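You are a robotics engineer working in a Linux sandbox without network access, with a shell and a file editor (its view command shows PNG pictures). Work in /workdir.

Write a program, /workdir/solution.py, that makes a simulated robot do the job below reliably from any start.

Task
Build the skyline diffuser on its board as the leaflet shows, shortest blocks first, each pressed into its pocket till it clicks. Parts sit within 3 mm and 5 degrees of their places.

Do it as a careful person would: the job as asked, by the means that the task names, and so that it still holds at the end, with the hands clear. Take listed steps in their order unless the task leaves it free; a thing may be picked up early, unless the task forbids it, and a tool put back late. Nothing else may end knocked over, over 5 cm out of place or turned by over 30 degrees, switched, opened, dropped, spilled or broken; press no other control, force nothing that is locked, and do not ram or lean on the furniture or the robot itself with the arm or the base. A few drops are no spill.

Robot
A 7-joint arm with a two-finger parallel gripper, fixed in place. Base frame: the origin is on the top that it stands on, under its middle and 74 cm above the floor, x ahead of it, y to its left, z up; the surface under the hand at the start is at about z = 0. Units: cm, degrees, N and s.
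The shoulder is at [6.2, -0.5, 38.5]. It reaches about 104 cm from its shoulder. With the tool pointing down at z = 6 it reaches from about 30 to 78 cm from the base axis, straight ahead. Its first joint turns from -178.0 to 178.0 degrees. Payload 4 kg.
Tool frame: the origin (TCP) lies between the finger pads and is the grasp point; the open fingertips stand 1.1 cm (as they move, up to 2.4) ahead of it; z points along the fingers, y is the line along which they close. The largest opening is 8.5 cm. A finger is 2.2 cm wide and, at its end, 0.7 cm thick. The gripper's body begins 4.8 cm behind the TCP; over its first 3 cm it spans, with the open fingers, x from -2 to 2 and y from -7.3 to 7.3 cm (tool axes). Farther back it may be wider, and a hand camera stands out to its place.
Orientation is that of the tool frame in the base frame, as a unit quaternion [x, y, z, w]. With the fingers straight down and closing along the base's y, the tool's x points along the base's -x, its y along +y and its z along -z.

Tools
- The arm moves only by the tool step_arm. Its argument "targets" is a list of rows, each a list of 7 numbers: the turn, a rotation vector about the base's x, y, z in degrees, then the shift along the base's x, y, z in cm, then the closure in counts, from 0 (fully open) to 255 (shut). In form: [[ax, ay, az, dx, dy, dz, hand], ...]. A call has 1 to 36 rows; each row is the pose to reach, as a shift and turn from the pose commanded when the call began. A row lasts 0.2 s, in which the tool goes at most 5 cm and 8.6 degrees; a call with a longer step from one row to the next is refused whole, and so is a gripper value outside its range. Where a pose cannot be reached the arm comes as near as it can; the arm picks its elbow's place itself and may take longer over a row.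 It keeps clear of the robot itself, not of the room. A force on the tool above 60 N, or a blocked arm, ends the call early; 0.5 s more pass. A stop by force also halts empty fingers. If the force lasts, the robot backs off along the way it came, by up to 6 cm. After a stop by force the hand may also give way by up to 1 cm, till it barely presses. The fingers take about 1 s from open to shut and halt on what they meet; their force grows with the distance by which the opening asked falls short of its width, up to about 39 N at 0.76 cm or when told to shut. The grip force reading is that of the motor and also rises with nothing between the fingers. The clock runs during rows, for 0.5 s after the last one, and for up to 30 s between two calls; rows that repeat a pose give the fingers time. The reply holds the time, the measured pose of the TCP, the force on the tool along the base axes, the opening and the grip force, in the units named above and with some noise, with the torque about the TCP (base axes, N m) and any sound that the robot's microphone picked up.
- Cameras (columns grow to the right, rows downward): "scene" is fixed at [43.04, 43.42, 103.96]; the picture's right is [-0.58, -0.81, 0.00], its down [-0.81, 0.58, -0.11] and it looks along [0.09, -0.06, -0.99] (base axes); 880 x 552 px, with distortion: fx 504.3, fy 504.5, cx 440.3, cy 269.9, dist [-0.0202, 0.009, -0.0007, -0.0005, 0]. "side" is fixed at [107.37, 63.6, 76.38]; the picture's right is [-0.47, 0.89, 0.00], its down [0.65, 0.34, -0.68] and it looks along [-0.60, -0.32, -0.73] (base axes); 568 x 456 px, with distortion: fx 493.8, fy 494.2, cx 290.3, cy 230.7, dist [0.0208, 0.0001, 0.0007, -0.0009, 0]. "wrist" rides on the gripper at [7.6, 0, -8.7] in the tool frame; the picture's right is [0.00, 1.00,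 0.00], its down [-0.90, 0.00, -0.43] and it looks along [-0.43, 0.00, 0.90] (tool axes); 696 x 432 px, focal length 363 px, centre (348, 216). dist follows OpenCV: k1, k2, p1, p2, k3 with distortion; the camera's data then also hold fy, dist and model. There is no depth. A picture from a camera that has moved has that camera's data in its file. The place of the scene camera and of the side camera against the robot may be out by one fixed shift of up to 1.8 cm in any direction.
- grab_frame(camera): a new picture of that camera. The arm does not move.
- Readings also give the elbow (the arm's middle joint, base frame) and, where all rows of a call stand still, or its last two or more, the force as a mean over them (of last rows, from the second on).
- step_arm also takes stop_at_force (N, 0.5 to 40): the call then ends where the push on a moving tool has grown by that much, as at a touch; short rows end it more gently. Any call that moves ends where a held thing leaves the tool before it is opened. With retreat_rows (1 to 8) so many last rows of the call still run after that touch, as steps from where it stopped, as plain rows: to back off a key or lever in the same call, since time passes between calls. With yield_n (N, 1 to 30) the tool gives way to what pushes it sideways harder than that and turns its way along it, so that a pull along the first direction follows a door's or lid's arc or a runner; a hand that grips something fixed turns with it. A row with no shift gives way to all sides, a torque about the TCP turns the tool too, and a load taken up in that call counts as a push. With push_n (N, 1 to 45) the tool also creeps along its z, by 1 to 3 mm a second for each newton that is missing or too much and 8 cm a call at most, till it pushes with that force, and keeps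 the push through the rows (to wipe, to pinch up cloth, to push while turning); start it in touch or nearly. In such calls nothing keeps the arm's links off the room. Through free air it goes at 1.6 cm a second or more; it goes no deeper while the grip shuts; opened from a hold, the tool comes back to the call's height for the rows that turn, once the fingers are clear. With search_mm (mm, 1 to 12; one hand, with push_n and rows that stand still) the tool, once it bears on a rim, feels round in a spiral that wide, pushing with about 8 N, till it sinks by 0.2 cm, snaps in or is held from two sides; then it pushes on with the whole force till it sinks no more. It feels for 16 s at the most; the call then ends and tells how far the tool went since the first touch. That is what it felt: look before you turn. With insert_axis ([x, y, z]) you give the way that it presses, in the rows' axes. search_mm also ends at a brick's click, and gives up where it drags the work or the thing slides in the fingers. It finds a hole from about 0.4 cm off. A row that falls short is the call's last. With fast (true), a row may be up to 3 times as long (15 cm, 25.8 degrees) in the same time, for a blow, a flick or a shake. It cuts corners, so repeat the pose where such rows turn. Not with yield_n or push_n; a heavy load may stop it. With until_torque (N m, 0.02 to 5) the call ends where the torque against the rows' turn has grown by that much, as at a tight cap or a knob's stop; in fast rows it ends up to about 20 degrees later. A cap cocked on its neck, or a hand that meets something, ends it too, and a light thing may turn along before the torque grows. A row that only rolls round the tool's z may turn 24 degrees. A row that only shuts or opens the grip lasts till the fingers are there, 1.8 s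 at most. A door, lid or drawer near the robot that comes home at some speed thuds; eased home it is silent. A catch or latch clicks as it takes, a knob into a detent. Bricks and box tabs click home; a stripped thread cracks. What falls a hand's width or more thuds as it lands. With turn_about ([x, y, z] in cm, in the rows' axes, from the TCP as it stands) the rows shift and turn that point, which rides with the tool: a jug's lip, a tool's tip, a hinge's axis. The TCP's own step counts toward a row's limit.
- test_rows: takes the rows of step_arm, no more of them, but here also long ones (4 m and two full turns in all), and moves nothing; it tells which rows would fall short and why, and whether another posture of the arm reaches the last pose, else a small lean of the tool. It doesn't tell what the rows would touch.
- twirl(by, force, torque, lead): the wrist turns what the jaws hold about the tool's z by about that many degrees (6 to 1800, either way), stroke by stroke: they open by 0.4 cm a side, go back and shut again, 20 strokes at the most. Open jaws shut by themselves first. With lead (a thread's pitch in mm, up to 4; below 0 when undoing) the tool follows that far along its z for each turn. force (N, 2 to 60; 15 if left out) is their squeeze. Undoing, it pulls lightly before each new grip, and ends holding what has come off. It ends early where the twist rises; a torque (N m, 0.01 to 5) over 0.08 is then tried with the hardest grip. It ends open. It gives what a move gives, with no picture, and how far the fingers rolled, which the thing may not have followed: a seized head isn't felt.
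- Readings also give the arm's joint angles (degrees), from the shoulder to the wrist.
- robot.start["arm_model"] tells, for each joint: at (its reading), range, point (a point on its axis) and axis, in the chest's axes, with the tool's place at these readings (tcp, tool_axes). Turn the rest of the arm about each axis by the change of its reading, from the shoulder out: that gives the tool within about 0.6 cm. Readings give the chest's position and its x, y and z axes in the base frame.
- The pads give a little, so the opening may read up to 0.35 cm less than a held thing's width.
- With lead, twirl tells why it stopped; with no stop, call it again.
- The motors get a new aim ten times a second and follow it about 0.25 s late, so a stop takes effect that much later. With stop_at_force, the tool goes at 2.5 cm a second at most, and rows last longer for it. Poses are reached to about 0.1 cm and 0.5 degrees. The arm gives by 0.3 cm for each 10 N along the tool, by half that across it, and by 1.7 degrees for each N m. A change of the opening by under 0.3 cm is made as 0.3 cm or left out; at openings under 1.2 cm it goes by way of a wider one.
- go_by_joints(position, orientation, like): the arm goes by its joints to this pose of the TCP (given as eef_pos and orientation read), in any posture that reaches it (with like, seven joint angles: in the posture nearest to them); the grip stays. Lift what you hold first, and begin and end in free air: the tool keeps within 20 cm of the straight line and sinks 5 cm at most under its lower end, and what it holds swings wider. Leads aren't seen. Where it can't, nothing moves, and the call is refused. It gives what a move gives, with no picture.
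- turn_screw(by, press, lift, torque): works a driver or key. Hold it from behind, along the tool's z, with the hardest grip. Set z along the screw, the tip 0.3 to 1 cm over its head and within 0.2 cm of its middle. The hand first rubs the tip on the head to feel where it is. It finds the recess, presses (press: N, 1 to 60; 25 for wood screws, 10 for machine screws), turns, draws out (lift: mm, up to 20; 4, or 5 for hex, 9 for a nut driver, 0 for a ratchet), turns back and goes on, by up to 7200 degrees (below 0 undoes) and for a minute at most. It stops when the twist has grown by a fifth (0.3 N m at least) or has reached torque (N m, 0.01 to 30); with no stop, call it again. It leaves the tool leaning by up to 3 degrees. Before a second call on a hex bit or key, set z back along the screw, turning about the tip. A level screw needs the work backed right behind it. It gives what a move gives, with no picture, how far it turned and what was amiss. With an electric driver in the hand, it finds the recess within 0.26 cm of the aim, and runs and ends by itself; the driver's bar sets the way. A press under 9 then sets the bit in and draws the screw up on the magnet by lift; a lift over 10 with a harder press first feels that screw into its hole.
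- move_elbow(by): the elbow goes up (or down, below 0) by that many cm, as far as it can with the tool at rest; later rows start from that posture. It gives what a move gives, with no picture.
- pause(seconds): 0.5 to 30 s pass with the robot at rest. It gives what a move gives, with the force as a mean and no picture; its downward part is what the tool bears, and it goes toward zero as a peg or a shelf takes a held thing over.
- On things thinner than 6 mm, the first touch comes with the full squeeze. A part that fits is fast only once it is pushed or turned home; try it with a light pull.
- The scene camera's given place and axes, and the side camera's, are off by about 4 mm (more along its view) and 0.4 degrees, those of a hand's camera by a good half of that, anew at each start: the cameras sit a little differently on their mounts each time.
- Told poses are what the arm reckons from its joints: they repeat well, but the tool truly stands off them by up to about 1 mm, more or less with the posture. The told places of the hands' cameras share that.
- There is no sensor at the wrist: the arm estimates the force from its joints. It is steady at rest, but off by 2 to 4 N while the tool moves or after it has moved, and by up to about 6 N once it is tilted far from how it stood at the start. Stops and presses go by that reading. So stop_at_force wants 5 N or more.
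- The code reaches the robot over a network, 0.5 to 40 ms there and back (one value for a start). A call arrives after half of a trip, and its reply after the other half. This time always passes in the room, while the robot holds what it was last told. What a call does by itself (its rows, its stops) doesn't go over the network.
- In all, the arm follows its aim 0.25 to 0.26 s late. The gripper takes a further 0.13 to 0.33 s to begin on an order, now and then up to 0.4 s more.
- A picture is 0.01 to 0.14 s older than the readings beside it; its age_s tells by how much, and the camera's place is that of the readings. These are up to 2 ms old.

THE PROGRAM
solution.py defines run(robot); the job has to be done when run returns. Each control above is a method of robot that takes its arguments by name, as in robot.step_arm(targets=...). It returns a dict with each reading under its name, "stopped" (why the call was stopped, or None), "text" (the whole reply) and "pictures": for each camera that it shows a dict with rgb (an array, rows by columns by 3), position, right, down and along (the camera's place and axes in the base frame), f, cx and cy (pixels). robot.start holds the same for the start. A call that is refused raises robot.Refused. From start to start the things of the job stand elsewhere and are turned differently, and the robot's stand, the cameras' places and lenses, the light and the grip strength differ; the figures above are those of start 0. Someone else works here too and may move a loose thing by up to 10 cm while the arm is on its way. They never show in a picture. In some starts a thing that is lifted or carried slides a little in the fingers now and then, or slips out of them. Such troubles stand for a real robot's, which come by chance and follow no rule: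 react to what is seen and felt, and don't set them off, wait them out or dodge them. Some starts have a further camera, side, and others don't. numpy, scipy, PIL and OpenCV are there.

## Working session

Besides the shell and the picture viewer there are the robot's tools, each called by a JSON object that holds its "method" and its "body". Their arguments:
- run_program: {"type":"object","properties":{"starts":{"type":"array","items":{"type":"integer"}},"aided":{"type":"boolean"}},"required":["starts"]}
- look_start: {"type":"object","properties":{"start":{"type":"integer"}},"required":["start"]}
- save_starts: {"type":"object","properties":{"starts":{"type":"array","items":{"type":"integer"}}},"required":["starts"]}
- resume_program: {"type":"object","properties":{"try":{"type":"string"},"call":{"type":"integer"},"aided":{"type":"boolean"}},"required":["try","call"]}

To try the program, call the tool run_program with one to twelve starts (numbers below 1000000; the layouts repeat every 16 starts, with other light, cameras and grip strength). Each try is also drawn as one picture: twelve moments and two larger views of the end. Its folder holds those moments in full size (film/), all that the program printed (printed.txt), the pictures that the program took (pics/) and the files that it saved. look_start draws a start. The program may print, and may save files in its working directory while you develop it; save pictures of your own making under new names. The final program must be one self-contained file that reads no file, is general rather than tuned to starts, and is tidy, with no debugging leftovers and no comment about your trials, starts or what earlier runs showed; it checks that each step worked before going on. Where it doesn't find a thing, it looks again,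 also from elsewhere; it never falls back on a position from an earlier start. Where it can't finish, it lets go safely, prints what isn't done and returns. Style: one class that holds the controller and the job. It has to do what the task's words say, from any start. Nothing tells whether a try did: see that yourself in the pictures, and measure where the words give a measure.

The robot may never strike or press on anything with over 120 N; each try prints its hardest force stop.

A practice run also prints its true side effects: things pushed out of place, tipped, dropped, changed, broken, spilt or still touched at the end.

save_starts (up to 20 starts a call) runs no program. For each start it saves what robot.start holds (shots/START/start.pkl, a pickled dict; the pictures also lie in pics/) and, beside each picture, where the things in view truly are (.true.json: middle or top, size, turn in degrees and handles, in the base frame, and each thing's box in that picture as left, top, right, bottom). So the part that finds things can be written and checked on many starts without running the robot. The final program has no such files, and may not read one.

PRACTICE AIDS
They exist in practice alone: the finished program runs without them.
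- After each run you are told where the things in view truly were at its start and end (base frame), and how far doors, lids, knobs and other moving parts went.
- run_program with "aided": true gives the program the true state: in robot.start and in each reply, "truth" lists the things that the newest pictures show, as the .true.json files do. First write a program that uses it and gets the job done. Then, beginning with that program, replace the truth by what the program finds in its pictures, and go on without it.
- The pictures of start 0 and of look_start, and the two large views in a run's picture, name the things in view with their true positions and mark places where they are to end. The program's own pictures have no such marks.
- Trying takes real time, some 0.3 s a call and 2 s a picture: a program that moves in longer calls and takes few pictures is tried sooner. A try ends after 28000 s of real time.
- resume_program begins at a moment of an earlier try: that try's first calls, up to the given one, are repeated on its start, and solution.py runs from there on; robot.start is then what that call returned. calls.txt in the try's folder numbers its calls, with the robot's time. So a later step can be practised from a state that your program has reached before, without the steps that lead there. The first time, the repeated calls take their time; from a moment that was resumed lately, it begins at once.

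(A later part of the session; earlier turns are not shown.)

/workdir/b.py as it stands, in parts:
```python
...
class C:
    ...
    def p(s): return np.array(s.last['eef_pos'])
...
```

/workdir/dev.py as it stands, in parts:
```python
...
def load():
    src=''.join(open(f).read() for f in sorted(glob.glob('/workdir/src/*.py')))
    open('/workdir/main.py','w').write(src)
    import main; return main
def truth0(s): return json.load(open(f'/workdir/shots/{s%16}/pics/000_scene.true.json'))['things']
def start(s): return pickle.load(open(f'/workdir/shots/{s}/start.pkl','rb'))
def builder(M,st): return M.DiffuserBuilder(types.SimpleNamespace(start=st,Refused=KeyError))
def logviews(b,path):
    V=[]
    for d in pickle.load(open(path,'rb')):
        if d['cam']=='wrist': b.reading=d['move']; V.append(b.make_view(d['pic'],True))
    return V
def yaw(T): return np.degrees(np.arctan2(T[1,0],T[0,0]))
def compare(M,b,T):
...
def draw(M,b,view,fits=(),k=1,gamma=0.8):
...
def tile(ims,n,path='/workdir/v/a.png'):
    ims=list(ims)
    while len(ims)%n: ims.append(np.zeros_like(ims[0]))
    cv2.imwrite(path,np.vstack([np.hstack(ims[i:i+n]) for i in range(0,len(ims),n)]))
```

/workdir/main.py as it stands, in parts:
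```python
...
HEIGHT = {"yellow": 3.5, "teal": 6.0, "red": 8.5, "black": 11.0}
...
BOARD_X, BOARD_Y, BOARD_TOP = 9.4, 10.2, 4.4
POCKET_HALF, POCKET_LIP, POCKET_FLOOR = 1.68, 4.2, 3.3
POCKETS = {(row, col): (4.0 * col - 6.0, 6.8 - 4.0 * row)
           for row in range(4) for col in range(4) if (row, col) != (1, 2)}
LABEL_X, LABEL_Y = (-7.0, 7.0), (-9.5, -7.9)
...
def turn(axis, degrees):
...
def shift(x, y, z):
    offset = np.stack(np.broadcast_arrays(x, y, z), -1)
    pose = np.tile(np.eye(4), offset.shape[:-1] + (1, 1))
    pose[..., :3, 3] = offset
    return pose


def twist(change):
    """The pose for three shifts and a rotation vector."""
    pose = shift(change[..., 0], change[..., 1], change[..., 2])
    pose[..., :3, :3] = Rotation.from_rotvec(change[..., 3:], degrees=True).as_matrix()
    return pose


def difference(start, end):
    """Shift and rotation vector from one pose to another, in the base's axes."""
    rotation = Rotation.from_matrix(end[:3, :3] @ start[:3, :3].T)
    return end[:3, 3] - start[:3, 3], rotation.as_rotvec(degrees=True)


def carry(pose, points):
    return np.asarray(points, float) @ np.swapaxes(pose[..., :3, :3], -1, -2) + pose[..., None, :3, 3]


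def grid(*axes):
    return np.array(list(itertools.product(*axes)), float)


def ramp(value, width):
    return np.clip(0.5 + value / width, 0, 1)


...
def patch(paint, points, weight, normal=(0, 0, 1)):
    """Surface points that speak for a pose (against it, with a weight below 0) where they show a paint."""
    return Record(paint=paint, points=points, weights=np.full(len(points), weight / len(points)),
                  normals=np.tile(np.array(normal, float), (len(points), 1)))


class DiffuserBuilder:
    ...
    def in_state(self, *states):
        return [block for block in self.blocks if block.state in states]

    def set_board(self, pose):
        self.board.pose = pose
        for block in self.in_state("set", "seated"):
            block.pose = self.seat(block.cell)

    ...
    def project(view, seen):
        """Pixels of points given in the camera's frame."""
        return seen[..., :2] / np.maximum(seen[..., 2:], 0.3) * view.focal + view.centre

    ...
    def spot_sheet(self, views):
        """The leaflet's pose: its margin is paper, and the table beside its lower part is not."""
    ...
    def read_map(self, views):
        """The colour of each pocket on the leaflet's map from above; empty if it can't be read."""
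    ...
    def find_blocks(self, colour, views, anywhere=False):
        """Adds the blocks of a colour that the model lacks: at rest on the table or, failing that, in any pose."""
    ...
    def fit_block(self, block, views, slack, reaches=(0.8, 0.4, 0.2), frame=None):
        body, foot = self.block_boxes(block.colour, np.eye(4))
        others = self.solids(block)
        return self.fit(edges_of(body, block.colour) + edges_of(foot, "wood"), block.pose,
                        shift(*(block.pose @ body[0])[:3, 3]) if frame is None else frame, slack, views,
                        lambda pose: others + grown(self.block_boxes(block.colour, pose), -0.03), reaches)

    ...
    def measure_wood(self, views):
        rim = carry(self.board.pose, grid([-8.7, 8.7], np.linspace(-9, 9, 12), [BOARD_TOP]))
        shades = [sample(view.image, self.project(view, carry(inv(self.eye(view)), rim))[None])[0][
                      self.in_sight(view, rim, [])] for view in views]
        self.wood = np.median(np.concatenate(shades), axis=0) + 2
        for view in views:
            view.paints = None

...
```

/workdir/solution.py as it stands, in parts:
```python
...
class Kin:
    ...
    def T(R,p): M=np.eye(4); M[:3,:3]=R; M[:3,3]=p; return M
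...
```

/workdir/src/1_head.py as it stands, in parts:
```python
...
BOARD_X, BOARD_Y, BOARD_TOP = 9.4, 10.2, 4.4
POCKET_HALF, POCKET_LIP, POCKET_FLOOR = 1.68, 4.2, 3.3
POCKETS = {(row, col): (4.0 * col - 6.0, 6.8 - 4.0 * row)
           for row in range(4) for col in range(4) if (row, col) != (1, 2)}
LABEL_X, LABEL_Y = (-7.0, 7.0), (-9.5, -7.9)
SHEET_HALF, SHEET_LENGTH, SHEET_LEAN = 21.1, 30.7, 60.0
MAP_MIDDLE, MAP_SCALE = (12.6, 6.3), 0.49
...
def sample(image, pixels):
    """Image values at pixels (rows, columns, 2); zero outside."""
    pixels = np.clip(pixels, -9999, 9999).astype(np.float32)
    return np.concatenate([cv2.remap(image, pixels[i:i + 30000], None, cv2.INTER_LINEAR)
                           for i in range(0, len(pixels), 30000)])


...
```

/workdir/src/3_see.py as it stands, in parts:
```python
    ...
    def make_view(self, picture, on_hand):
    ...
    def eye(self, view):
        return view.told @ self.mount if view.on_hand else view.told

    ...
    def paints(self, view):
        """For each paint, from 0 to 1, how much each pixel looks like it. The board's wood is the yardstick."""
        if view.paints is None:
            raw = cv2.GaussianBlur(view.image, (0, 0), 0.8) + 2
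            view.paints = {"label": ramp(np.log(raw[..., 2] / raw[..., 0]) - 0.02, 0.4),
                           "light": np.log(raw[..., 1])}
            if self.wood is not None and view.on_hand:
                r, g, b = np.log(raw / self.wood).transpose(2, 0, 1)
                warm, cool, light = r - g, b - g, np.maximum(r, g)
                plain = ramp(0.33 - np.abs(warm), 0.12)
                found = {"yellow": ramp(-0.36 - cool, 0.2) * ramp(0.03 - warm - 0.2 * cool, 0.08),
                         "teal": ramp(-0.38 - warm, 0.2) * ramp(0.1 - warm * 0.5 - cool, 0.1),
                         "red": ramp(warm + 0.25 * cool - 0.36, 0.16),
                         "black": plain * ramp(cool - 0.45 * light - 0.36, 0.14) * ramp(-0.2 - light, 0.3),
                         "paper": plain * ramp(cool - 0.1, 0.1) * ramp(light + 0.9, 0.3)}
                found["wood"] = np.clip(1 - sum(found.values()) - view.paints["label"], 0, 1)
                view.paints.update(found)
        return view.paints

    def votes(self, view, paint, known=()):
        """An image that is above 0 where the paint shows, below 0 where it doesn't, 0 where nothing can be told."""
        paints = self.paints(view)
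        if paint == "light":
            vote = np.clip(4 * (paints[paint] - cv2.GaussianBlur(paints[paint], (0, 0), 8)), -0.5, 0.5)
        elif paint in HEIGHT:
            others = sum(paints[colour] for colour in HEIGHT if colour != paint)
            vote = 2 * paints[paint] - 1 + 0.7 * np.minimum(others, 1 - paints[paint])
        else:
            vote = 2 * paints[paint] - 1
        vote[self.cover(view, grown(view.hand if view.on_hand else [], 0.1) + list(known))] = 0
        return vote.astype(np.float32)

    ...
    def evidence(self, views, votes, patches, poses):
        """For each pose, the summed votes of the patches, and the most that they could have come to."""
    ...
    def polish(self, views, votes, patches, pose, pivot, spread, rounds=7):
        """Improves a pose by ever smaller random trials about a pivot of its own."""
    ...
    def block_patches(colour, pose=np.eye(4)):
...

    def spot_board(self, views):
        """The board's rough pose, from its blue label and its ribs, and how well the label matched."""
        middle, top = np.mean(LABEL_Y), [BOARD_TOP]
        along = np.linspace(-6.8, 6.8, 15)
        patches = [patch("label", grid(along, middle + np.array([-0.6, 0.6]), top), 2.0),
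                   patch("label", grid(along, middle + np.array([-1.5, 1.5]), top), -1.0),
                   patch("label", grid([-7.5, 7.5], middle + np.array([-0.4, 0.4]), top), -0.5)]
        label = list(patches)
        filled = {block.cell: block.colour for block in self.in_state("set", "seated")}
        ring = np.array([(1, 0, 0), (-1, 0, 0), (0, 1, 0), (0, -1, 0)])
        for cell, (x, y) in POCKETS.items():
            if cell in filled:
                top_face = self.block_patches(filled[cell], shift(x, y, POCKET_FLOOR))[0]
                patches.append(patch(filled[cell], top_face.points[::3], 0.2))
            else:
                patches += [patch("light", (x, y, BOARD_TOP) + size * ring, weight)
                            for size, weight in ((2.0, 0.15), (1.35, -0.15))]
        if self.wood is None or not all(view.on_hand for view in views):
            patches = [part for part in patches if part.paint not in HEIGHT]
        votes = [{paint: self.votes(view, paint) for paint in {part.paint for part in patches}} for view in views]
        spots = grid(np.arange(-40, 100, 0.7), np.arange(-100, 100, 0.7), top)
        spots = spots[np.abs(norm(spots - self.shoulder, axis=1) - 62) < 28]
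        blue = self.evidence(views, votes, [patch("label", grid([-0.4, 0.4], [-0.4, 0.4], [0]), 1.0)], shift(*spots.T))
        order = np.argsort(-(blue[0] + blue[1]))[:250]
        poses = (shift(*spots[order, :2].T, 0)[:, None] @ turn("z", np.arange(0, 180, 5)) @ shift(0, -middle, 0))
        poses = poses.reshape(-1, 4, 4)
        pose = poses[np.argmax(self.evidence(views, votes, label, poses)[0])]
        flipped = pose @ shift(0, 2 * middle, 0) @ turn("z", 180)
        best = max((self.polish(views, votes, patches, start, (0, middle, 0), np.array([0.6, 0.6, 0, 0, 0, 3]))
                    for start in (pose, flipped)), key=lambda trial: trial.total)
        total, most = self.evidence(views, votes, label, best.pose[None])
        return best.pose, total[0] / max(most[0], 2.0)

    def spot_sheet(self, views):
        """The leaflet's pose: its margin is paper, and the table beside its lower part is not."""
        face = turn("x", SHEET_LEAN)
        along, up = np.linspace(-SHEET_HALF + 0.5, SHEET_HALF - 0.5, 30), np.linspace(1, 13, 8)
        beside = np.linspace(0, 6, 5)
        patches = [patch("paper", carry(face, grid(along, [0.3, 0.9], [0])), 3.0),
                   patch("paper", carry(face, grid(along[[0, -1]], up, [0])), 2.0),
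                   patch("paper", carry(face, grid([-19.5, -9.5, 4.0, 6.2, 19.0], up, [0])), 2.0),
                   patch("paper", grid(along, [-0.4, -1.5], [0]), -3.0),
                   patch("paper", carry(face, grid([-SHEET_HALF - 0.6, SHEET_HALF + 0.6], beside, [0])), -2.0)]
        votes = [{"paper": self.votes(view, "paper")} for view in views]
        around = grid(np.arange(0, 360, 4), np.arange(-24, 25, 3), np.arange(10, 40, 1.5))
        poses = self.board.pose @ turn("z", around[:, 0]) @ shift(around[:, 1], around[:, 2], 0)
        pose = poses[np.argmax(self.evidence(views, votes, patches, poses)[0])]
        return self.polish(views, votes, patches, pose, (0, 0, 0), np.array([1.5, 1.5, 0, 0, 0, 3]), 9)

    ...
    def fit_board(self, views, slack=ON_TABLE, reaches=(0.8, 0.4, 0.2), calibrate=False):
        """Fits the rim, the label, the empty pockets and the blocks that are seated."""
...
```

View /workdir/v/a.png

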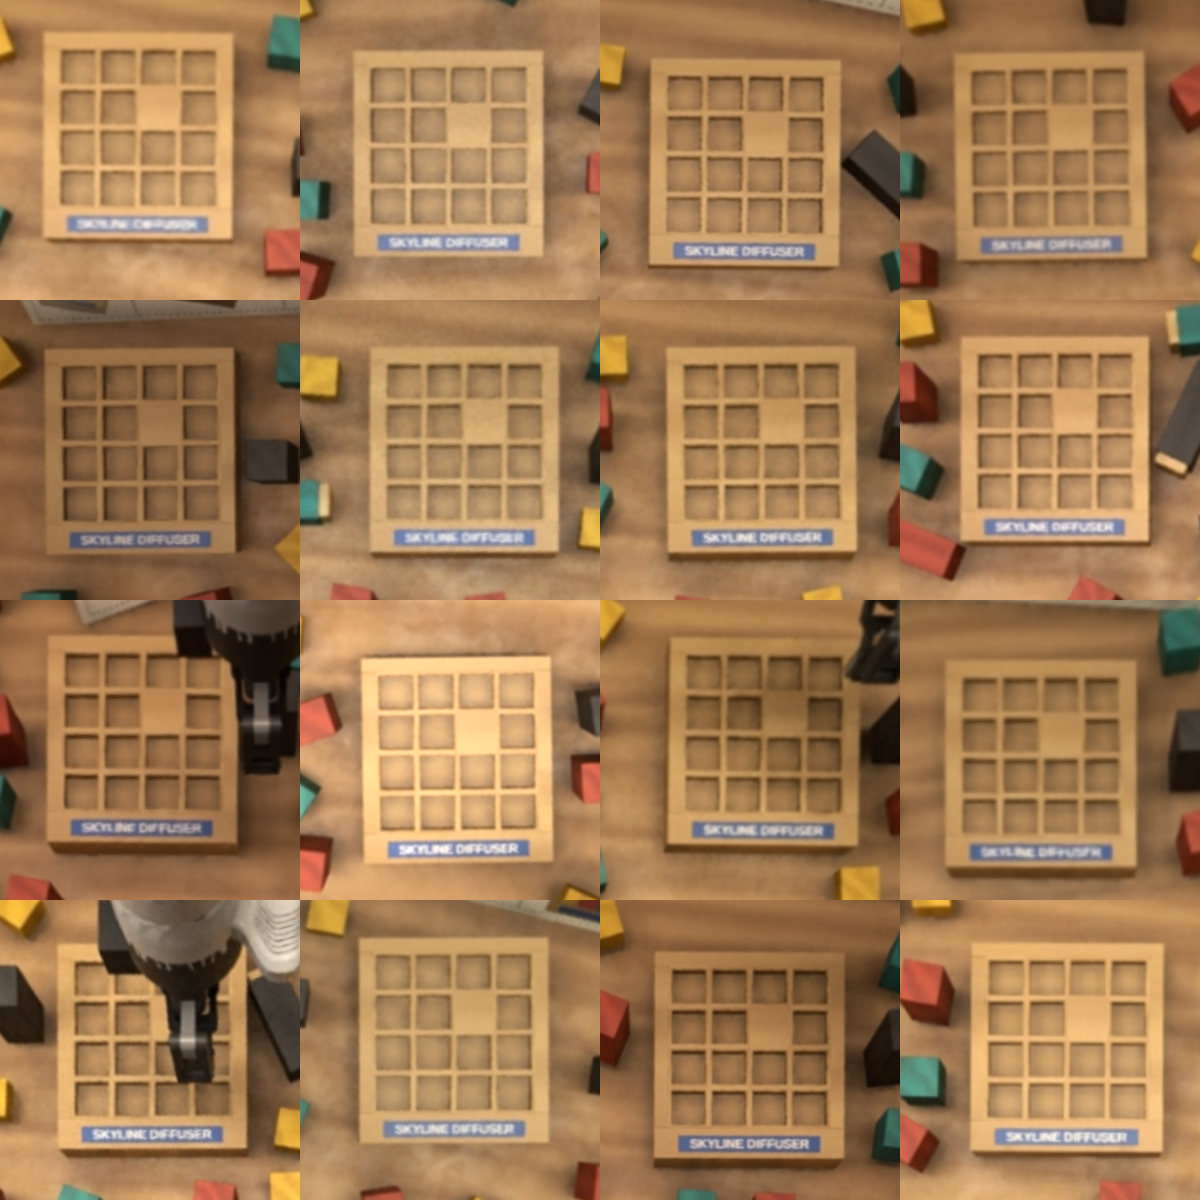

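```bash
cd /workdir && python - <<'E'
import re
s=open('src/3_see.py').read()
a=s.index("    def spot_board"); b=s.index("    def spot_sheet")
new='''    def spot_board(self, views):
        """The board's rough pose, from its label, a cool strip amid wood, and from its ribs and blocks."""
        middle, top = np.mean(LABEL_Y), [BOARD_TOP]
        along, across = np.linspace(-6.6, 6.6, 15), np.array([-1.0, 1.0])
        label = [patch("label", grid(along, middle + 0.5 * across, top), 2.0),
                 patch("label", grid(along, middle + 1.3 * across, top), -2.0),
                 patch("label", grid(7.7 * across, middle + 0.4 * across, top), -0.6)]
        patches = list(label)
        filled = {block.cell: block.colour for block in self.in_state("set", "seated")}
        ring = np.array([(1, 0, 0), (-1, 0, 0), (0, 1, 0), (0, -1, 0)])
        for cell, (x, y) in POCKETS.items():
            if cell in filled:
                top_face = self.block_patches(filled[cell], shift(x, y, POCKET_FLOOR))[0]
                patches.append(patch(filled[cell], top_face.points[::3], 0.2))
            else:
                patches += [patch("light", (x, y, BOARD_TOP) + size * ring, weight)
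                            for size, weight in ((2.0, 0.15), (1.35, -0.15))]
        votes = [{paint: self.votes(view, paint) for paint in {part.paint for part in patches}} for view in views]
        spots = grid(np.arange(-40, 100, 0.7), np.arange(-100, 100, 0.7), top)
        spots = spots[np.abs(norm(spots - self.shoulder, axis=1) - 62) < 28]
        around = 1.3 * np.r_[ring, grid(0.7 * across, 0.7 * across, [0])]
        thin = [patch("label", 0.3 * ring, 1.0), patch("label", around, -1.0)]
        order = np.argsort(-self.evidence(views, votes, thin, shift(*spots.T))[0])[:700]
        strips = (shift(*spots[order, :2].T, 0)[:, None] @ turn("z", np.arange(0, 180, 5))).reshape(-1, 4, 4)
        scores, trials = self.evidence(views, votes, label, strips @ shift(0, -middle, 0))[0], []
        for _ in range(3):
            strip = strips[np.argmax(scores)]
            scores[norm(strips[:, :3, 3] - strip[:3, 3], axis=1) < 6] = -np.inf
            trials += [self.polish(views, votes, patches, strip @ turn("z", flip) @ shift(0, -middle, 0),
                                   (0, middle, 0), np.array([0.6, 0.6, 0, 0, 0, 3])) for flip in (0, 180)]
        self.trials = trials
        return max(trials, key=lambda trial: trial.total)

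'''
s=s[:a]+new+s[b:]
s=s.replace('''ramp(np.log(raw[..., 2] / raw[..., 0]) - 0.02, 0.4)''','''ramp(np.log(raw[..., 2] / raw[..., 0]) + 0.35, 0.5)''')
s=s.replace('''np.clip(4 * (paints[paint] - cv2.GaussianBlur(paints[paint], (0, 0), 8)), -0.5, 0.5)''','''np.clip(8 * (paints[paint] - cv2.GaussianBlur(paints[paint], (0, 0), 5)), -1, 1)''')
open('src/3_see.py','w').write(s)
E
cat > t1.py <<'E'
from dev import *
M=load()
for s in range(16):
    st=start(s); b=builder(M,st); t=time.time(); T=truth0(s)[0]; o=f'{s} '
    for cam in ('scene','side'):
        r=b.spot_board([b.make_view(st['pictures'][cam],False)]); p=r.pose
        o+=f"{cam} {p[:2,3]-T['centre'][:2]} {(yaw(p)-T['yaw']+180)%360-180:.1f} m={r.share:.2f} {np.array([t.total for t in b.trials]).round(1)} | "
    print(o,round(time.time()-t,1))
E
python t1.py
```

```text
0 scene [ 1.43 -1.29] -0.2 m=0.78 [4.2 6.6 2.6 3.3 1.6 1.5] | side [-0.16 -1.01] -0.0 m=0.76 [3.6 4.9 2.3 2.9 2.4 2.8] |  0.5
1 scene [0.45 0.02] -0.1 m=0.69 [6.  3.4 3.4 2.1 3.3 2.3] | side [-0.29  0.36] 0.6 m=0.76 [4.6 3.6 2.1 2.4 2.6 2.5] |  0.5
2 scene [-0.59  1.22] -0.6 m=0.81 [4.3 6.8 3.1 3.8 1.9 2. ] | side [-0.7   0.17] -0.5 m=0.77 [3.  4.2 2.  2.7 1.4 1.6] |  0.5
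3 scene [0.12 0.62] 0.8 m=0.78 [4.5 6.6 2.8 4.3 4.2 3. ] | side [-0.93  0.72] 0.4 m=0.79 [4.5 2.9 2.1 2.1 2.6 2. ] |  0.5
4 scene [ 0.82 -0.62] 0.5 m=0.85 [7.1 4.3 3.9 2.7 2.  2. ] | side [-0.01 -1.24] 0.2 m=0.79 [4.6 3.4 2.3 2.7 1.5 1.7] |  0.4
5 scene [-1.07  0.89] 0.0 m=0.74 [6.2 3.5 1.7 1.8 3.3 2.4] | side [-1.02  0.43] 0.2 m=0.72 [4.2 3.  2.5 2.  2.  1.6] |  0.4
6 scene [-1.13 -0.1 ] 0.3 m=0.83 [4.5 7.  2.8 4.5 2.9 3.8] | side [ 0.33 -0.39] -0.1 m=0.76 [3.4 5.2 2.3 3.5 2.  2.9] |  0.4
7 scene [-1.08 -0.5 ] -0.1 m=0.81 [6.7 4.4 3.3 2.9 4.3 2.9] | side [-1.16 -0.21] -0.4 m=0.73 [3.8 3.  1.6 1.8 1.3 1.4] |  0.5
8 scene [ 0.86 -1.08] -0.5 m=0.81 [4.4 6.4 3.2 4.1 2.4 4.3] | side [-0.29 -1.51] -0.7 m=0.72 [2.7 3.6 1.7 2.3 1.3 1.5] |  0.5
9 scene [-0.7   1.03] 0.6 m=0.82 [4.3 7.1 2.7 4.  2.9 4. ] | side [-0.67  1.02] 0.2 m=0.80 [4.  5.7 2.6 3.1 2.9 3.6] |  0.4
10 scene [-1.38 -0.8 ] -0.5 m=0.82 [4.6 6.6 3.6 3.2 3.5 2.9] | side [-0.29 -0.84] -0.5 m=0.75 [2.9 4.1 2.  2.7 1.4 1.6] |  0.4
11 scene [1.68 0.04] 0.1 m=0.78 [6.3 4.3 3.1 3.1 3.3 3.1] | side [-0.54  0.35] 0.0 m=0.72 [4.1 3.2 2.6 2.3 1.8 2.2] |  0.5
12 scene [-0.18 -0.33] -0.3 m=0.76 [4.4 6.3 2.3 4.1 3.  4.1] | side [-1.32 -1.23] -0.2 m=0.80 [3.8 5.5 2.9 3.7 2.6 3.5] |  0.4
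13 scene [-0.19 -1.02] 0.3 m=0.77 [4.  6.7 2.4 3.6 2.5 4.3] | side [ 0.74 -0.65] 0.3 m=0.78 [3.3 4.4 1.5 1.5 1.8 3. ] |  0.4
14 scene [0.03 0.54] 0.0 m=0.89 [4.7 7.2 3.4 4.1 3.3 3.3] | side [1.12 0.37] 0.1 m=0.79 [3.4 4.6 1.9 2.9 1.7 1.4] |  0.4
15 scene [-1.6  -0.38] -0.2 m=0.73 [4.4 6.2 3.  3.9 2.8 3.6] | side [-1.47  0.58] -0.3 m=0.79 [3.1 4.9 1.6 1.9 2.  2.5] |  0.4
```

```bash
cd /workdir && sed -i '/self.trials = trials/d' src/3_see.py && cat > t3.py <<'E'
from dev import *
M=load()
ims=[]
for s in (0,2,12,13,14):
    st=start(s); b=builder(M,st); T=truth0(s)[0]
    L=pickle.load(open(f'runs/006_start{s}/log.pkl','rb'))
    V=logviews(b,f'runs/006_start{s}/log.pkl'); t=time.time()
    r=b.spot_board(V[:3]); b.board=M.Record(pose=r.pose)
    print(s,len(V),'spot',r.pose[:2,3]-T['centre'][:2],round((yaw(r.pose)-T['yaw']+180)%360-180,1),round(r.share,2),round(r.total,1),round(time.time()-t,1))
    f=b.fit_board(V[:3],calibrate=True); b.set_board(f.pose)
    print('  fit3',f.pose[:3,3]-[*T['centre'][:2],0],round((yaw(f.pose)-T['yaw']+180)%360-180,1),round(f.support,2),f.seen,np.r_[M.difference(np.eye(4),b.mount)],round(time.time()-t,1))
    f=b.fit_board(V,reaches=(0.8,0.5,0.3,0.2,0.15),calibrate=True); b.set_board(f.pose)
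    print('  fit6',f.pose[:3,3]-[*T['centre'][:2],0],round((yaw(f.pose)-T['yaw']+180)%360-180,1),round(f.support,2),f.seen,np.r_[M.difference(np.eye(4),b.mount)],np.median(np.abs(f.errors)).round(2),round(time.time()-t,1))
    if s==0: tile([draw(M,b,v,[f]) for v in V],2)
E
python t3.py
```

```text
0 6 spot [ 0.02 -0.13] -0.3 0.83 17.2 0.5
  fit3 [ 0.17 -0.29 -0.  ] -0.3 1.0 1370 [ 0.18  0.03 -0.38  0.06 -0.01 -0.07] 0.6
  fit6 [ 0.07 -0.04 -0.02] -0.1 1.0 2829 [-0.02  0.21 -0.47  0.32 -0.12 -0.18] 0.35 0.8
2 6 spot [-0.1  -0.12] -0.5 0.89 17.1 0.8
  fit3 [-0.04 -0.03  0.  ] -0.5 1.0 1266 [ 0.09  0.01  0.1   0.21 -0.11  0.04] 0.9
  fit6 [-0.04  0.18 -0.03] -0.5 0.99 2758 [-0.22  0.1   0.08  0.49  0.1  -0.01] 0.4 1.1
12 6 spot [-0.13 -0.23] -0.2 0.89 17.0 0.6
  fit3 [-0.23 -0.22 -0.  ] 0.3 0.99 1243 [-0.12  0.05  0.03  0.02  0.19 -0.19] 0.6
  fit6 [-0.08 -0.04 -0.  ] 0.3 0.99 2738 [-0.24  0.   -0.05  0.16  0.11 -0.2 ] 0.39 0.8
13 6 spot [-0.18 -0.3 ] -0.2 0.84 16.4 0.6
  fit3 [-0.32  0.12  0.  ] 0.0 1.0 1243 [-0.24  0.08  0.74 -0.13 -0.16 -0.04] 0.6
  fit6 [-0.06 -0.06 -0.03] 0.1 1.0 2689 [-0.09  0.05  0.66  0.15 -0.16 -0.11] 0.42 0.8
14 6 spot [-0.03 -0.03] 0.2 0.89 17.4 0.5
  fit3 [-0.11  0.5   0.  ] 0.2 0.99 1266 [-0.47  0.04  0.21 -0.01  0.03  0.21] 0.6
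  fit6 [ 0.04  0.19 -0.02] 0.2 1.0 2738 [-0.31  0.04  0.16  0.21  0.2   0.15] 0.35 0.7
```

View /workdir/v/a.png

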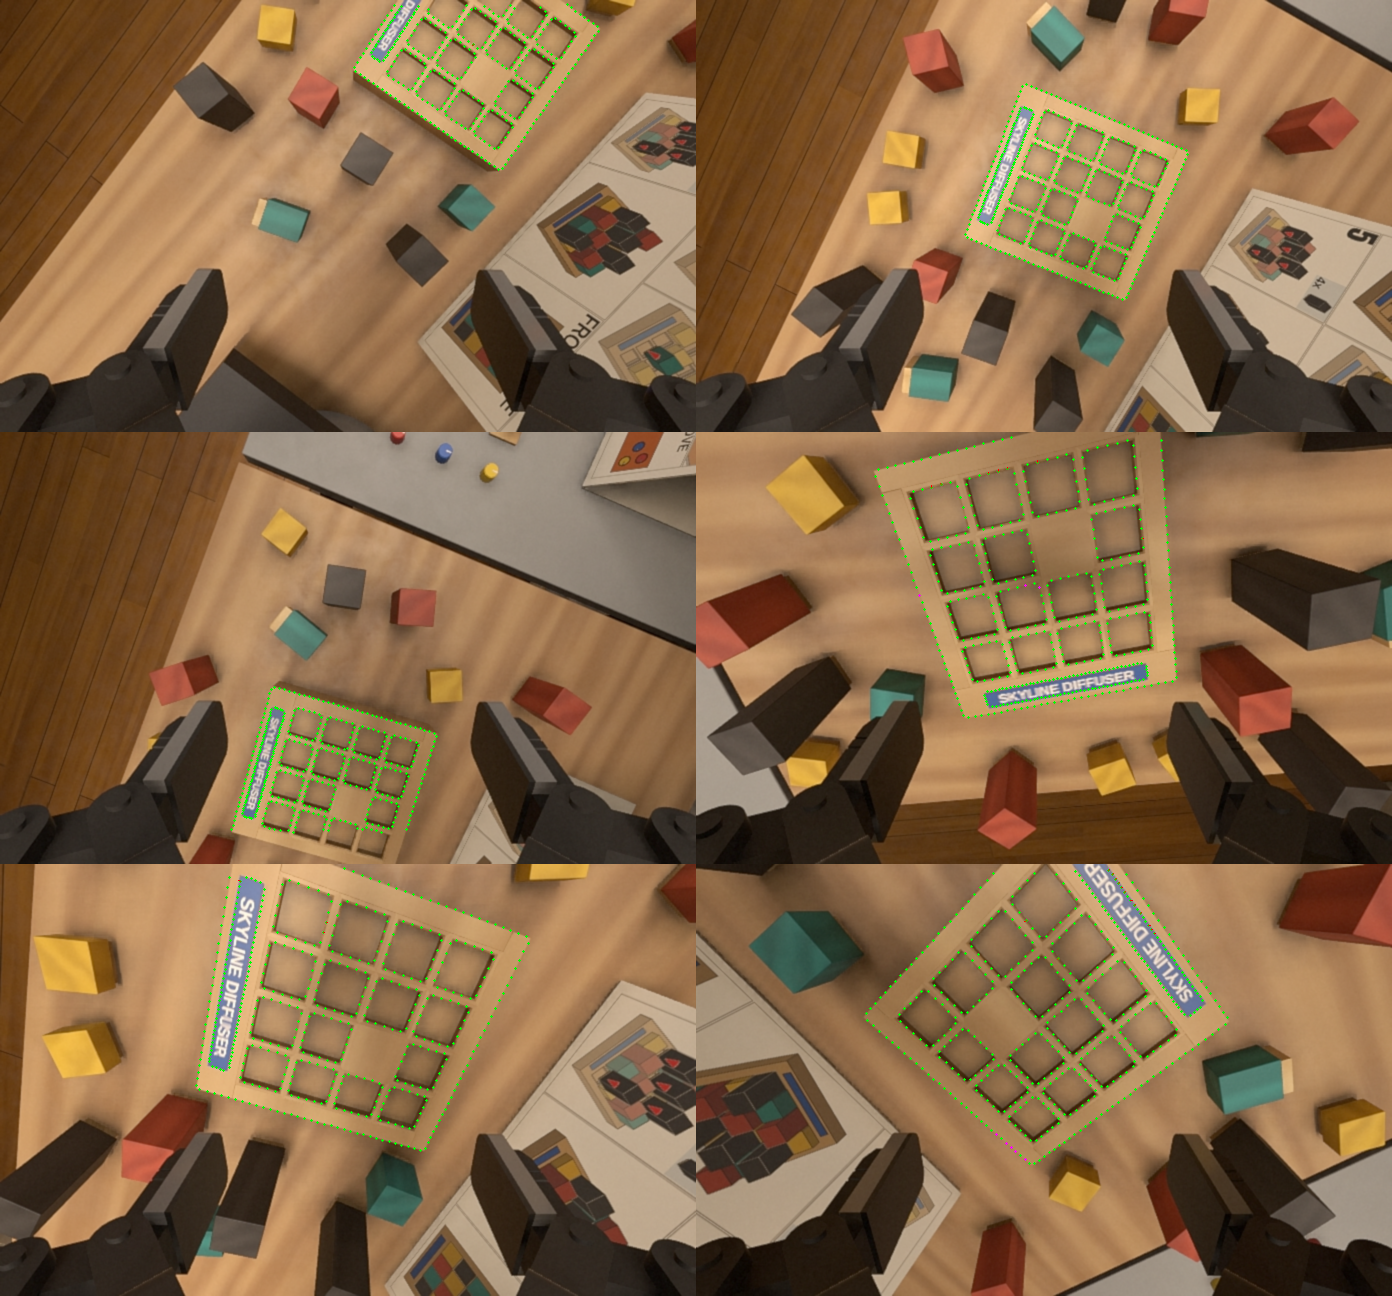

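```bash
cd /workdir && cat > t4.py <<'E'
from dev import *
M=load()
D=[]
for s in (0,2,12,13,14):
    st=start(s); b=builder(M,st); T=truth0(s)[0]
    V=logviews(b,f'runs/006_start{s}/log.pkl')
    r=b.spot_board(V[:3]); b.board=M.Record(pose=r.pose)
    f=b.fit_board(V[:3],calibrate=True); b.set_board(f.pose)
    f=b.fit_board(V,reaches=(0.8,0.5,0.3,0.2,0.15),calibrate=True); b.set_board(f.pose)
    D.append((b,f,T))
from scipy.optimize import least_squares
def res(x,split=False):
    ph,pl,px,py,rx,ry,lx,ly0,ly1,pitch,bias,biasp,cx,cy,fs,k1=x[:16]; out=[]
    for i,(b,f,T) in enumerate(D):
        c=x[16+9*i:25+9*i]
        pose=f.pose@M.shift(c[0],c[1],0)@M.turn('z',c[2]); pose[2,3]=0; mount=b.mount@M.twist(c[3:])
        for m in f.matches:
            P=m.points.copy(); k=m.paint=='pocket'
            cen=np.c_[np.round((P[k,0]+6)/4)*4-6,np.round((P[k,1]+5.2)/4)*4-5.2]
            P[k,:2]=(cen-(0,.8))*(1+pitch)+(px,.8+py)+(P[k,:2]-cen)*(1+ph/1.68); P[k,2]+=pl
            k2=m.paint=='wood'; P[k2,0]*=1+rx/9.4; P[k2,1]*=1+ry/10.2
            k3=m.paint=='label'; P[k3,0]*=1+lx/7; P[k3,1]+=np.where(P[k3,1]<-8.7,ly0,ly1)
            seen=M.carry(np.linalg.inv(m.view.told@mount)@pose,P)
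            u=seen[:,:2]/seen[:,2:]; u=u*(1+fs+k1*(u**2).sum(1,keepdims=True))
            e=((m.target-(u*m.view.focal+m.view.centre+(cx,cy)))*m.normal).sum(1)
            out.append(e*m.weight)
        out.append(np.r_[M.difference(np.eye(4),mount)]/M.ON_MOUNT*0.5)
    out.append(x[:16]*np.array([.01]*9+[100,1,1,3,3,1e4,1e4]))
    return np.concatenate(out)
r=least_squares(res,np.zeros(16+45),loss='soft_l1',f_scale=0.5)
np.set_printoptions(precision=3)
print(dict(zip('ph,pl,px,py,rx,ry,lx,ly0,ly1,pitch,bias,biasp,cx,cy,fs,k1'.split(','),r.x[:16].round(3))))
print(np.median(np.abs(res(r.x*0))),np.median(np.abs(r.fun)),r.fun.std())
for i,(b,f,T) in enumerate(D):
    c=r.x[16+9*i:25+9*i]; pose=f.pose@M.shift(c[0],c[1],0)@M.turn('z',c[2])
    print(pose[:2,3]-T['centre'][:2],np.r_[M.difference(np.eye(4),b.mount@M.twist(c[3:]))])
E
python t4.py
```

```text
{'ph': np.float64(0.01), 'pl': np.float64(-0.001), 'px': np.float64(-0.016), 'py': np.float64(-0.012), 'rx': np.float64(-0.019), 'ry': np.float64(-0.027), 'lx': np.float64(-0.001), 'ly0': np.float64(-0.11), 'ly1': np.float64(-0.105), 'pitch': np.float64(-0.001), 'bias': np.float64(-0.0), 'biasp': np.float64(0.0), 'cx': np.float64(-0.113), 'cy': np.float64(1.051), 'fs': np.float64(0.0), 'k1': np.float64(0.0)}
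0.39233364718067926 0.23050886867067832 0.38040885669458635
[ 0.061 -0.074] [-0.032  0.255 -0.515  0.232 -0.128 -0.129]
[-0.025  0.151] [-0.225  0.135  0.036  0.399  0.085  0.022]
[-0.093 -0.083] [-0.233  0.046 -0.123  0.064  0.097 -0.164]
[-0.067 -0.099] [-0.057  0.096  0.594  0.053 -0.231 -0.13 ]
[0.035 0.161] [-0.267  0.046  0.124  0.074  0.1    0.162]
```

```bash
cd /workdir && sed -i 's/LABEL_X, LABEL_Y = (-7.0, 7.0), (-9.5, -7.9)/LABEL_X, LABEL_Y = (-7.0, 7.0), (-9.6, -8.0)/; s/= 1.68, 4.2, 3.3/= 1.69, 4.2, 3.3/' src/1_head.py && cat >> dev.py <<'E'
def prepared(M,s):
    b=builder(M,start(s)); V=logviews(b,f'/workdir/runs/006_start{s}/log.pkl')
    b.board=M.Record(pose=b.spot_board(V[:3]).pose)
    b.set_board(b.fit_board(V[:3],calibrate=True).pose)
    b.set_board(b.fit_board(V,reaches=(0.8,0.5,0.3,0.2,0.15),calibrate=True).pose); b.measure_wood(V)
    return b,V
def rectify(M,b,v,P,xs,ys,res=0.1):
    X=np.arange(*xs,res); Y=np.arange(ys[1],ys[0],-res)
    g=M.grid(Y,X,[0])[:,[1,0,2]]
    px=b.project(v,M.carry(np.linalg.inv(b.eye(v))@P,g)).reshape(len(Y),len(X),2)
    return np.ascontiguousarray(np.clip(M.sample(np.array(v.image),px)[:,:,::-1]*1.2,0,255).astype(np.uint8))
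E
cat > t5.py <<'E'
from dev import *
M=load()
ims=[]
for s in (0,2,12,13,14):
    b,V=prepared(M,s); t=time.time()
    r=b.spot_sheet(V); b.sheet=r
    print(s,round(r.share,2),round(r.total,1),(np.linalg.inv(b.board.pose)@r.pose)[:2,3],round(yaw(np.linalg.inv(b.board.pose)@r.pose)),round(time.time()-t,1))
    c=b.read_map(V); print('  ',''.join(c.get((i,j),'-')[0]+('/' if j==3 else '') for i in range(4) for j in range(4)))
    for v in V:
        im=rectify(M,b,v,r.pose@M.turn('x',60),(-24,24),(-3,33),0.2)
        cv2.rectangle(im,(int((24-21.1)/.2),int((33-30.7)/.2)),(int((24+21.1)/.2),int(33/.2)),(0,255,0))
        for x,y in M.POCKETS.values(): cv2.circle(im,(int((24+M.MAP_MIDDLE[0]+x*M.MAP_SCALE)/.2),int((33-M.MAP_MIDDLE[1]-y*M.MAP_SCALE)/.2)),1,(255,255,255),-1)
        ims.append(im)
tile(ims,6)
E
python t5.py
```

```text
0 0.99 22.7 [11.47 18.29] -7 2.0
   ----/----/----/----/
2 0.98 24.8 [ 9.27 17.55] -12 2.1
   rybt/tb-r/byry/yrtb/
12 0.97 21.0 [10.12 22.96] 10 2.4
   rybt/tb-r/byry/yrtb/
13 0.98 27.9 [ 1.79 14.93] -14 2.3
   rybt/tb-r/byry/yrtb/
14 1.0 23.3 [-2.02 23.03] -15 2.0
   rybt/tb-r/byry/yrtb/
```

View /workdir/v/a.png

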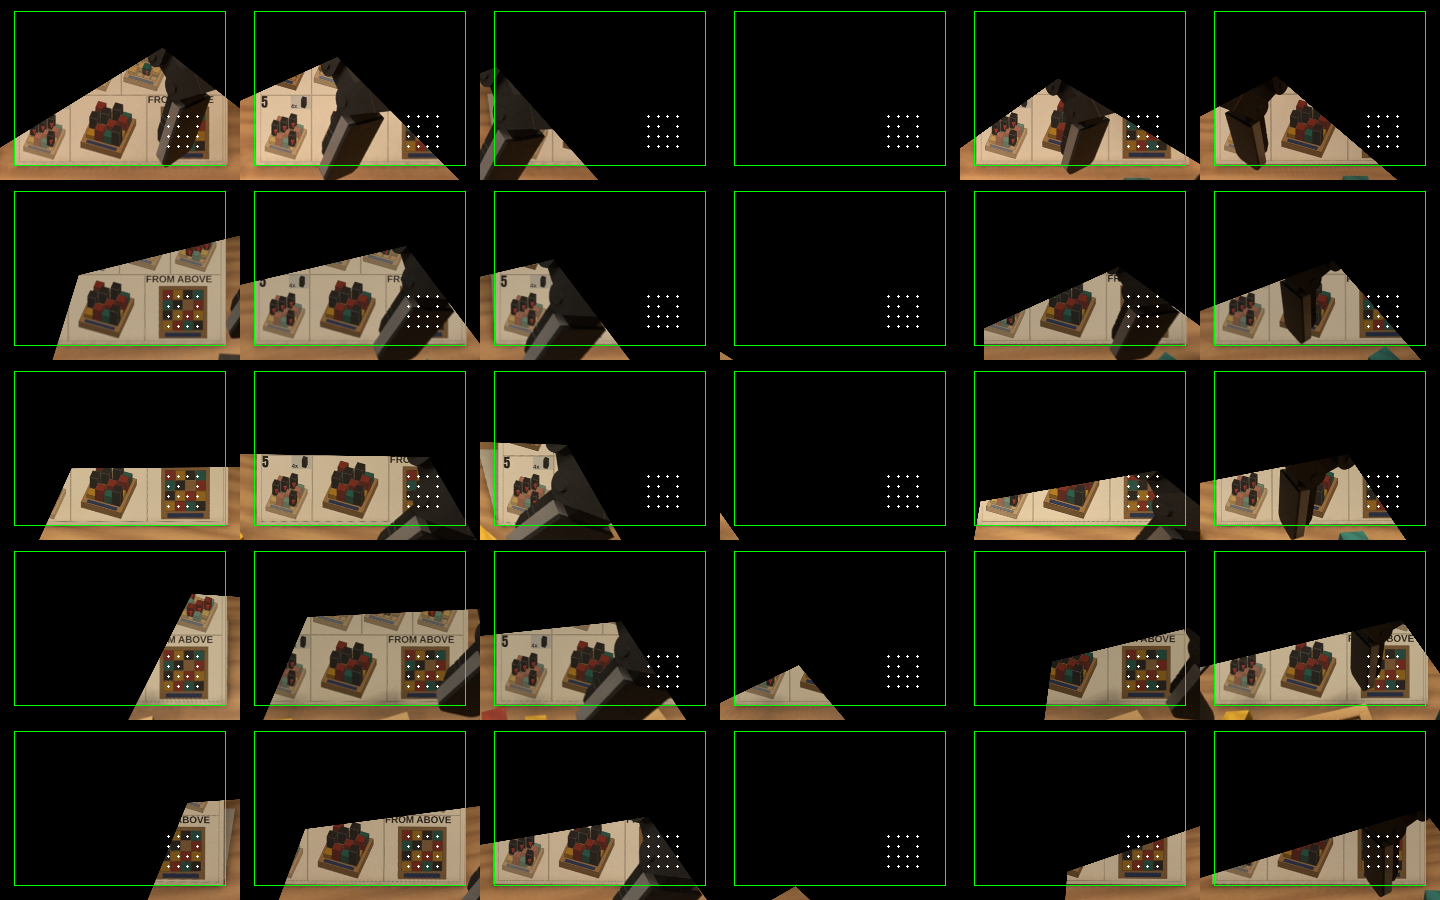

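```bash
cd /workdir && cat > t5.py <<'E'
from dev import *
M=load()
ims=[];im2=[]
for s,k in ((0,0),(2,0),(12,0),(13,1),(14,1)):
    b,V=prepared(M,s); t=time.time()
    r=b.spot_sheet(V); b.sheet=r
    im=rectify(M,b,V[k],r.pose@M.turn('x',60),(6,22),(-1,15),0.05)
    for x,y in M.POCKETS.values(): cv2.circle(im,(int((-6+M.MAP_MIDDLE[0]+x*M.MAP_SCALE)/.05),int((15-M.MAP_MIDDLE[1]-y*M.MAP_SCALE)/.05)),2,(255,255,255),-1)
    ims.append(im)
    t=time.time()
    for c in M.HEIGHT: b.find_blocks(c,V)
    C=compare(M,b,truth0(s))
    print(s,len(b.blocks),round(time.time()-t,1),' '.join(f'{c[0]}{e:.2f}/{y:.0f}/{tl:.0f}' for c,e,y,tl in C))
tile(ims,5)
E
python t5.py
```

```text
0 13 7.0 y0.21/-0/0 y0.14/-0/0 y0.08/0/0 t0.08/-1/-0 t0.17/-1/0 t0.10/0/0 r0.18/1/0 r0.09/-0/0 r0.19/-0/0 r0.18/1/0 b0.15/-1/0 b0.18/1/0 b0.11/-0/0
2 12 7.5 y0.16/0/0 y0.17/0/0 y0.20/-0/0 t0.16/-0/0 t0.11/0/0 t0.07/0/0 r0.19/-1/0 r0.19/-0/0 r0.18/-1/0 r0.22/-0/-0 b0.13/0/-0 b0.12/1/0
12 13 8.0 y0.14/1/0 y0.20/-0/0 y0.24/1/0 t0.25/-1/0 t0.17/0/0 r0.23/0/0 r0.17/1/0 r0.06/-0/0 r0.11/0/0 b0.20/-3/-0 b0.06/-0/0 b0.31/1/0 b0.24/-0/0
13 14 6.5 y0.07/0/0 y0.13/-0/0 y0.19/-1/0 y0.09/-0/0 t0.15/0/0 t0.15/-0/0 r0.09/-1/0 r0.17/-0/0 r0.13/-1/0 r0.18/-0/0 b0.18/-0/0 b0.20/-1/0 b0.19/0/0 b0.10/-1/0
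14 10 5.8 y0.14/0/0 y0.18/-0/0 t0.22/0/0 t0.17/-0/0 r0.18/0/0 r0.13/1/0 r0.15/0/0 r0.15/-1/0 b0.12/1/0 b0.19/-1/0
```

View /workdir/v/a.png

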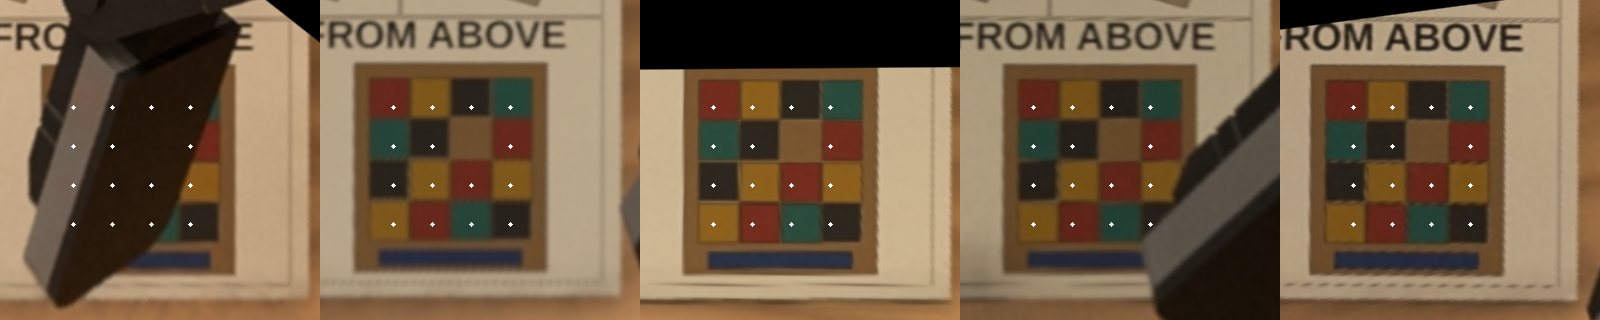

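```bash
cd /workdir && cat >> dev.py <<'E'
def true_poses(M,t):
    col=t['name'].split()[0]; h=M.HEIGHT[col]; c=t['centre']
    if t['tilt']<45: return col,[M.shift(c[0],c[1],c[2]-h/2 if c[2]-h/2>0.2 else 0)@M.turn('z',t['yaw'])]
    return col,[M.shift(c[0],c[1],1.9)@M.turn('z',t['yaw']+k*90)@M.turn('y',90)@M.shift(0,0,-h/2) for k in range(4)]
E
cat > t6.py <<'E'
from dev import *
M=load()
for s in (0,2,12,13,14):
    b,V=prepared(M,s); b.sheet=b.spot_sheet(V)
    for c in M.HEIGHT: b.find_blocks(c,V)
    for t in truth0(s)[1:]:
        col,P=true_poses(M,t)
        if any(np.linalg.norm(M.carry(k.pose,[(0,0,M.HEIGHT[k.colour]/2)])[0]-t['centre'])<1 for k in b.blocks): continue
        votes=[{col:b.votes(v,col)} for v in V]
        tot,most=b.evidence(V,votes,b.block_patches(col),np.array(P)); i=np.argmax(tot)
        k=M.Record(colour=col,pose=P[i],state='loose'); f=b.fit_block(k,V,M.ON_TABLE)
        print(s,col,t['centre'],t['tilt'],tot[i].round(1),most[i].round(1),round(f.support,2),f.seen,M.carry(np.linalg.inv(b.board.pose),[t['centre']])[0])
E
python t6.py
```

```text
0 yellow [80.7, 38.2, 1.8] 0 20.0 36.2 0.78 197 [-26.98 -14.     1.83]
0 black [32.6, 39.6, 5.5] 0 49.4 83.6 0.93 339 [ 20.73 -20.26   5.53]
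2 yellow [16.5, 38.5, 1.8] 0 19.4 34.7 0.72 205 [ 17.1  -20.5    1.82]
2 black [14.5, 23.3, 5.5] 0 32.4 40.5 0.91 177 [ 29.66 -11.72   5.52]
2 black [52.4, 59.8, 5.5] 0 23.6 40.7 0.88 107 [-22.85  -8.41   5.55]
12 yellow [77.6, 4.4, 1.8] 0 25.9 53.2 0.9 260 [-16.71  -4.8    1.82]
12 teal [46.9, -15.2, 3.0] 0 29.7 42.3 0.82 255 [14.08 14.67  2.99]
13 teal [38.5, -8.8, 3.0] 0 12.0 71.6 0.88 123 [22.39 -3.98  3.01]
14 yellow [87.1, 5.2, 1.8] 0 7.4 24.6 0.71 125 [-28.36 -15.04   1.81]
14 yellow [33.6, -12.2, 1.8] 0 23.4 57.9 0.73 245 [25.77  0.28  1.83]
14 teal [43.9, -21.2, 3.0] 0 39.7 58.0 0.77 410 [15.83  9.67  3.04]
14 black [82.3, -5.9, 5.5] 0 34.0 45.6 0.91 203 [-23.14  -4.14   5.52]
14 black [34.3, -18.9, 5.5] 0 56.8 87.6 0.85 348 [25.33  7.    5.54]
```

```bash
cd /workdir && cat > t7.py <<'E'
from dev import *
M=load()
s=int(sys.argv[1])
b,V=prepared(M,s); b.sheet=b.spot_sheet(V)
oc=b.confirm
def conf(col,trial,views,anyw):
    r=oc(col,trial,views,anyw); c=M.carry(trial.pose,[(0,0,M.HEIGHT[col]/2)])[0]
    t=min([t for t in truth0(s) if col in t['name']],key=lambda t:np.linalg.norm(c-t['centre']))
    print(col,c,trial.pose[2,2].round(),round(trial.total,1),round(trial.share,2),bool(r),'err',np.linalg.norm(c-t['centre']).round(1),t['tilt']); return r
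b.confirm=conf
for c in M.HEIGHT: b.find_blocks(c,V)
pal={'yellow':(0,255,255),'teal':(255,200,0),'red':(0,0,255),'black':(255,0,255),'paper':(255,255,255),'label':(255,0,0)}
ims=[]
for v in V[:3]:
    ims+= [draw(M,b,v),np.clip(sum(b.paints(v)[k][...,None]*np.array(c) for k,c in pal.items() if k!='label'),0,255).astype(np.uint8)]
tile(ims,2)
E
python t7.py 14
```

```text
yellow [ 74.7  -24.15   1.75] 1.0 50.6 0.78 True err 0.2 0
yellow [49.7   8.18  1.75] 1.0 33.3 0.58 True err 0.4 0
yellow [ 33.79 -11.93   1.75] 1.0 31.6 0.54 False err 0.3 0
yellow [86.1   4.76  1.9 ] 0.0 10.5 0.67 False err 1.1 0
yellow [ 76.55 -27.08   1.75] -1.0 9.9 0.55 False err 3.3 0
yellow [ 99.58 -19.17   1.9 ] 0.0 9.3 0.82 False err 25.4 0
teal [63.92  4.29  1.9 ] 0.0 75.9 0.82 True err 1.0 90
teal [44.42 -3.66  1.9 ] 0.0 61.8 0.75 False err 1.2 0
teal [ 44.19 -21.83   1.9 ] 0.0 48.8 0.66 False err 1.3 0
teal [44.01 -3.79  3.  ] 1.0 60.7 0.79 True err 0.1 0
teal [ 44.62 -21.63   1.9 ] 0.0 46.3 0.68 False err 1.4 0
red [56.75  5.45  4.25] 1.0 80.3 0.76 True err 0.2 0
red [78.35  1.7   4.25] 1.0 62.0 0.84 True err 0.4 0
red [ 73.51 -12.88   1.9 ] 0.0 60.2 0.53 False err 2.4 0
red [ 73.74 -12.79   4.25] 1.0 60.3 0.82 True err 0.1 0
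red [ 87.11 -21.84   4.25] 1.0 39.4 0.8 True err 0.4 0
black [ 44.88 -11.69   1.9 ] 0.0 107.1 0.63 False err 3.6 0
black [ 45.37 -11.45   5.5 ] 1.0 99.2 0.97 True err 0.2 0
black [ 32.68 -19.89   5.5 ] -1.0 77.1 0.88 False err 1.9 0
black [39.95  4.84  5.5 ] 1.0 76.6 0.87 True err 0.1 0
black [ 32.97 -19.78   1.9 ] 0.0 65.7 0.59 False err 3.9 0
black [ 30.7 -21.4   1.9] 0.0 56.4 0.55 False err 5.7 0
black [ 32.73 -19.88   5.5 ] -1.0 77.0 0.88 False err 1.9 0
black [ 32.33 -20.11   5.5 ] -1.0 72.7 0.85 False err 2.3 0
black [84.37 -5.29  5.5 ] -1.0 37.9 0.88 False err 2.2 0
black [ 33.49 -19.45   1.9 ] 0.0 65.9 0.57 False err 3.7 0
```

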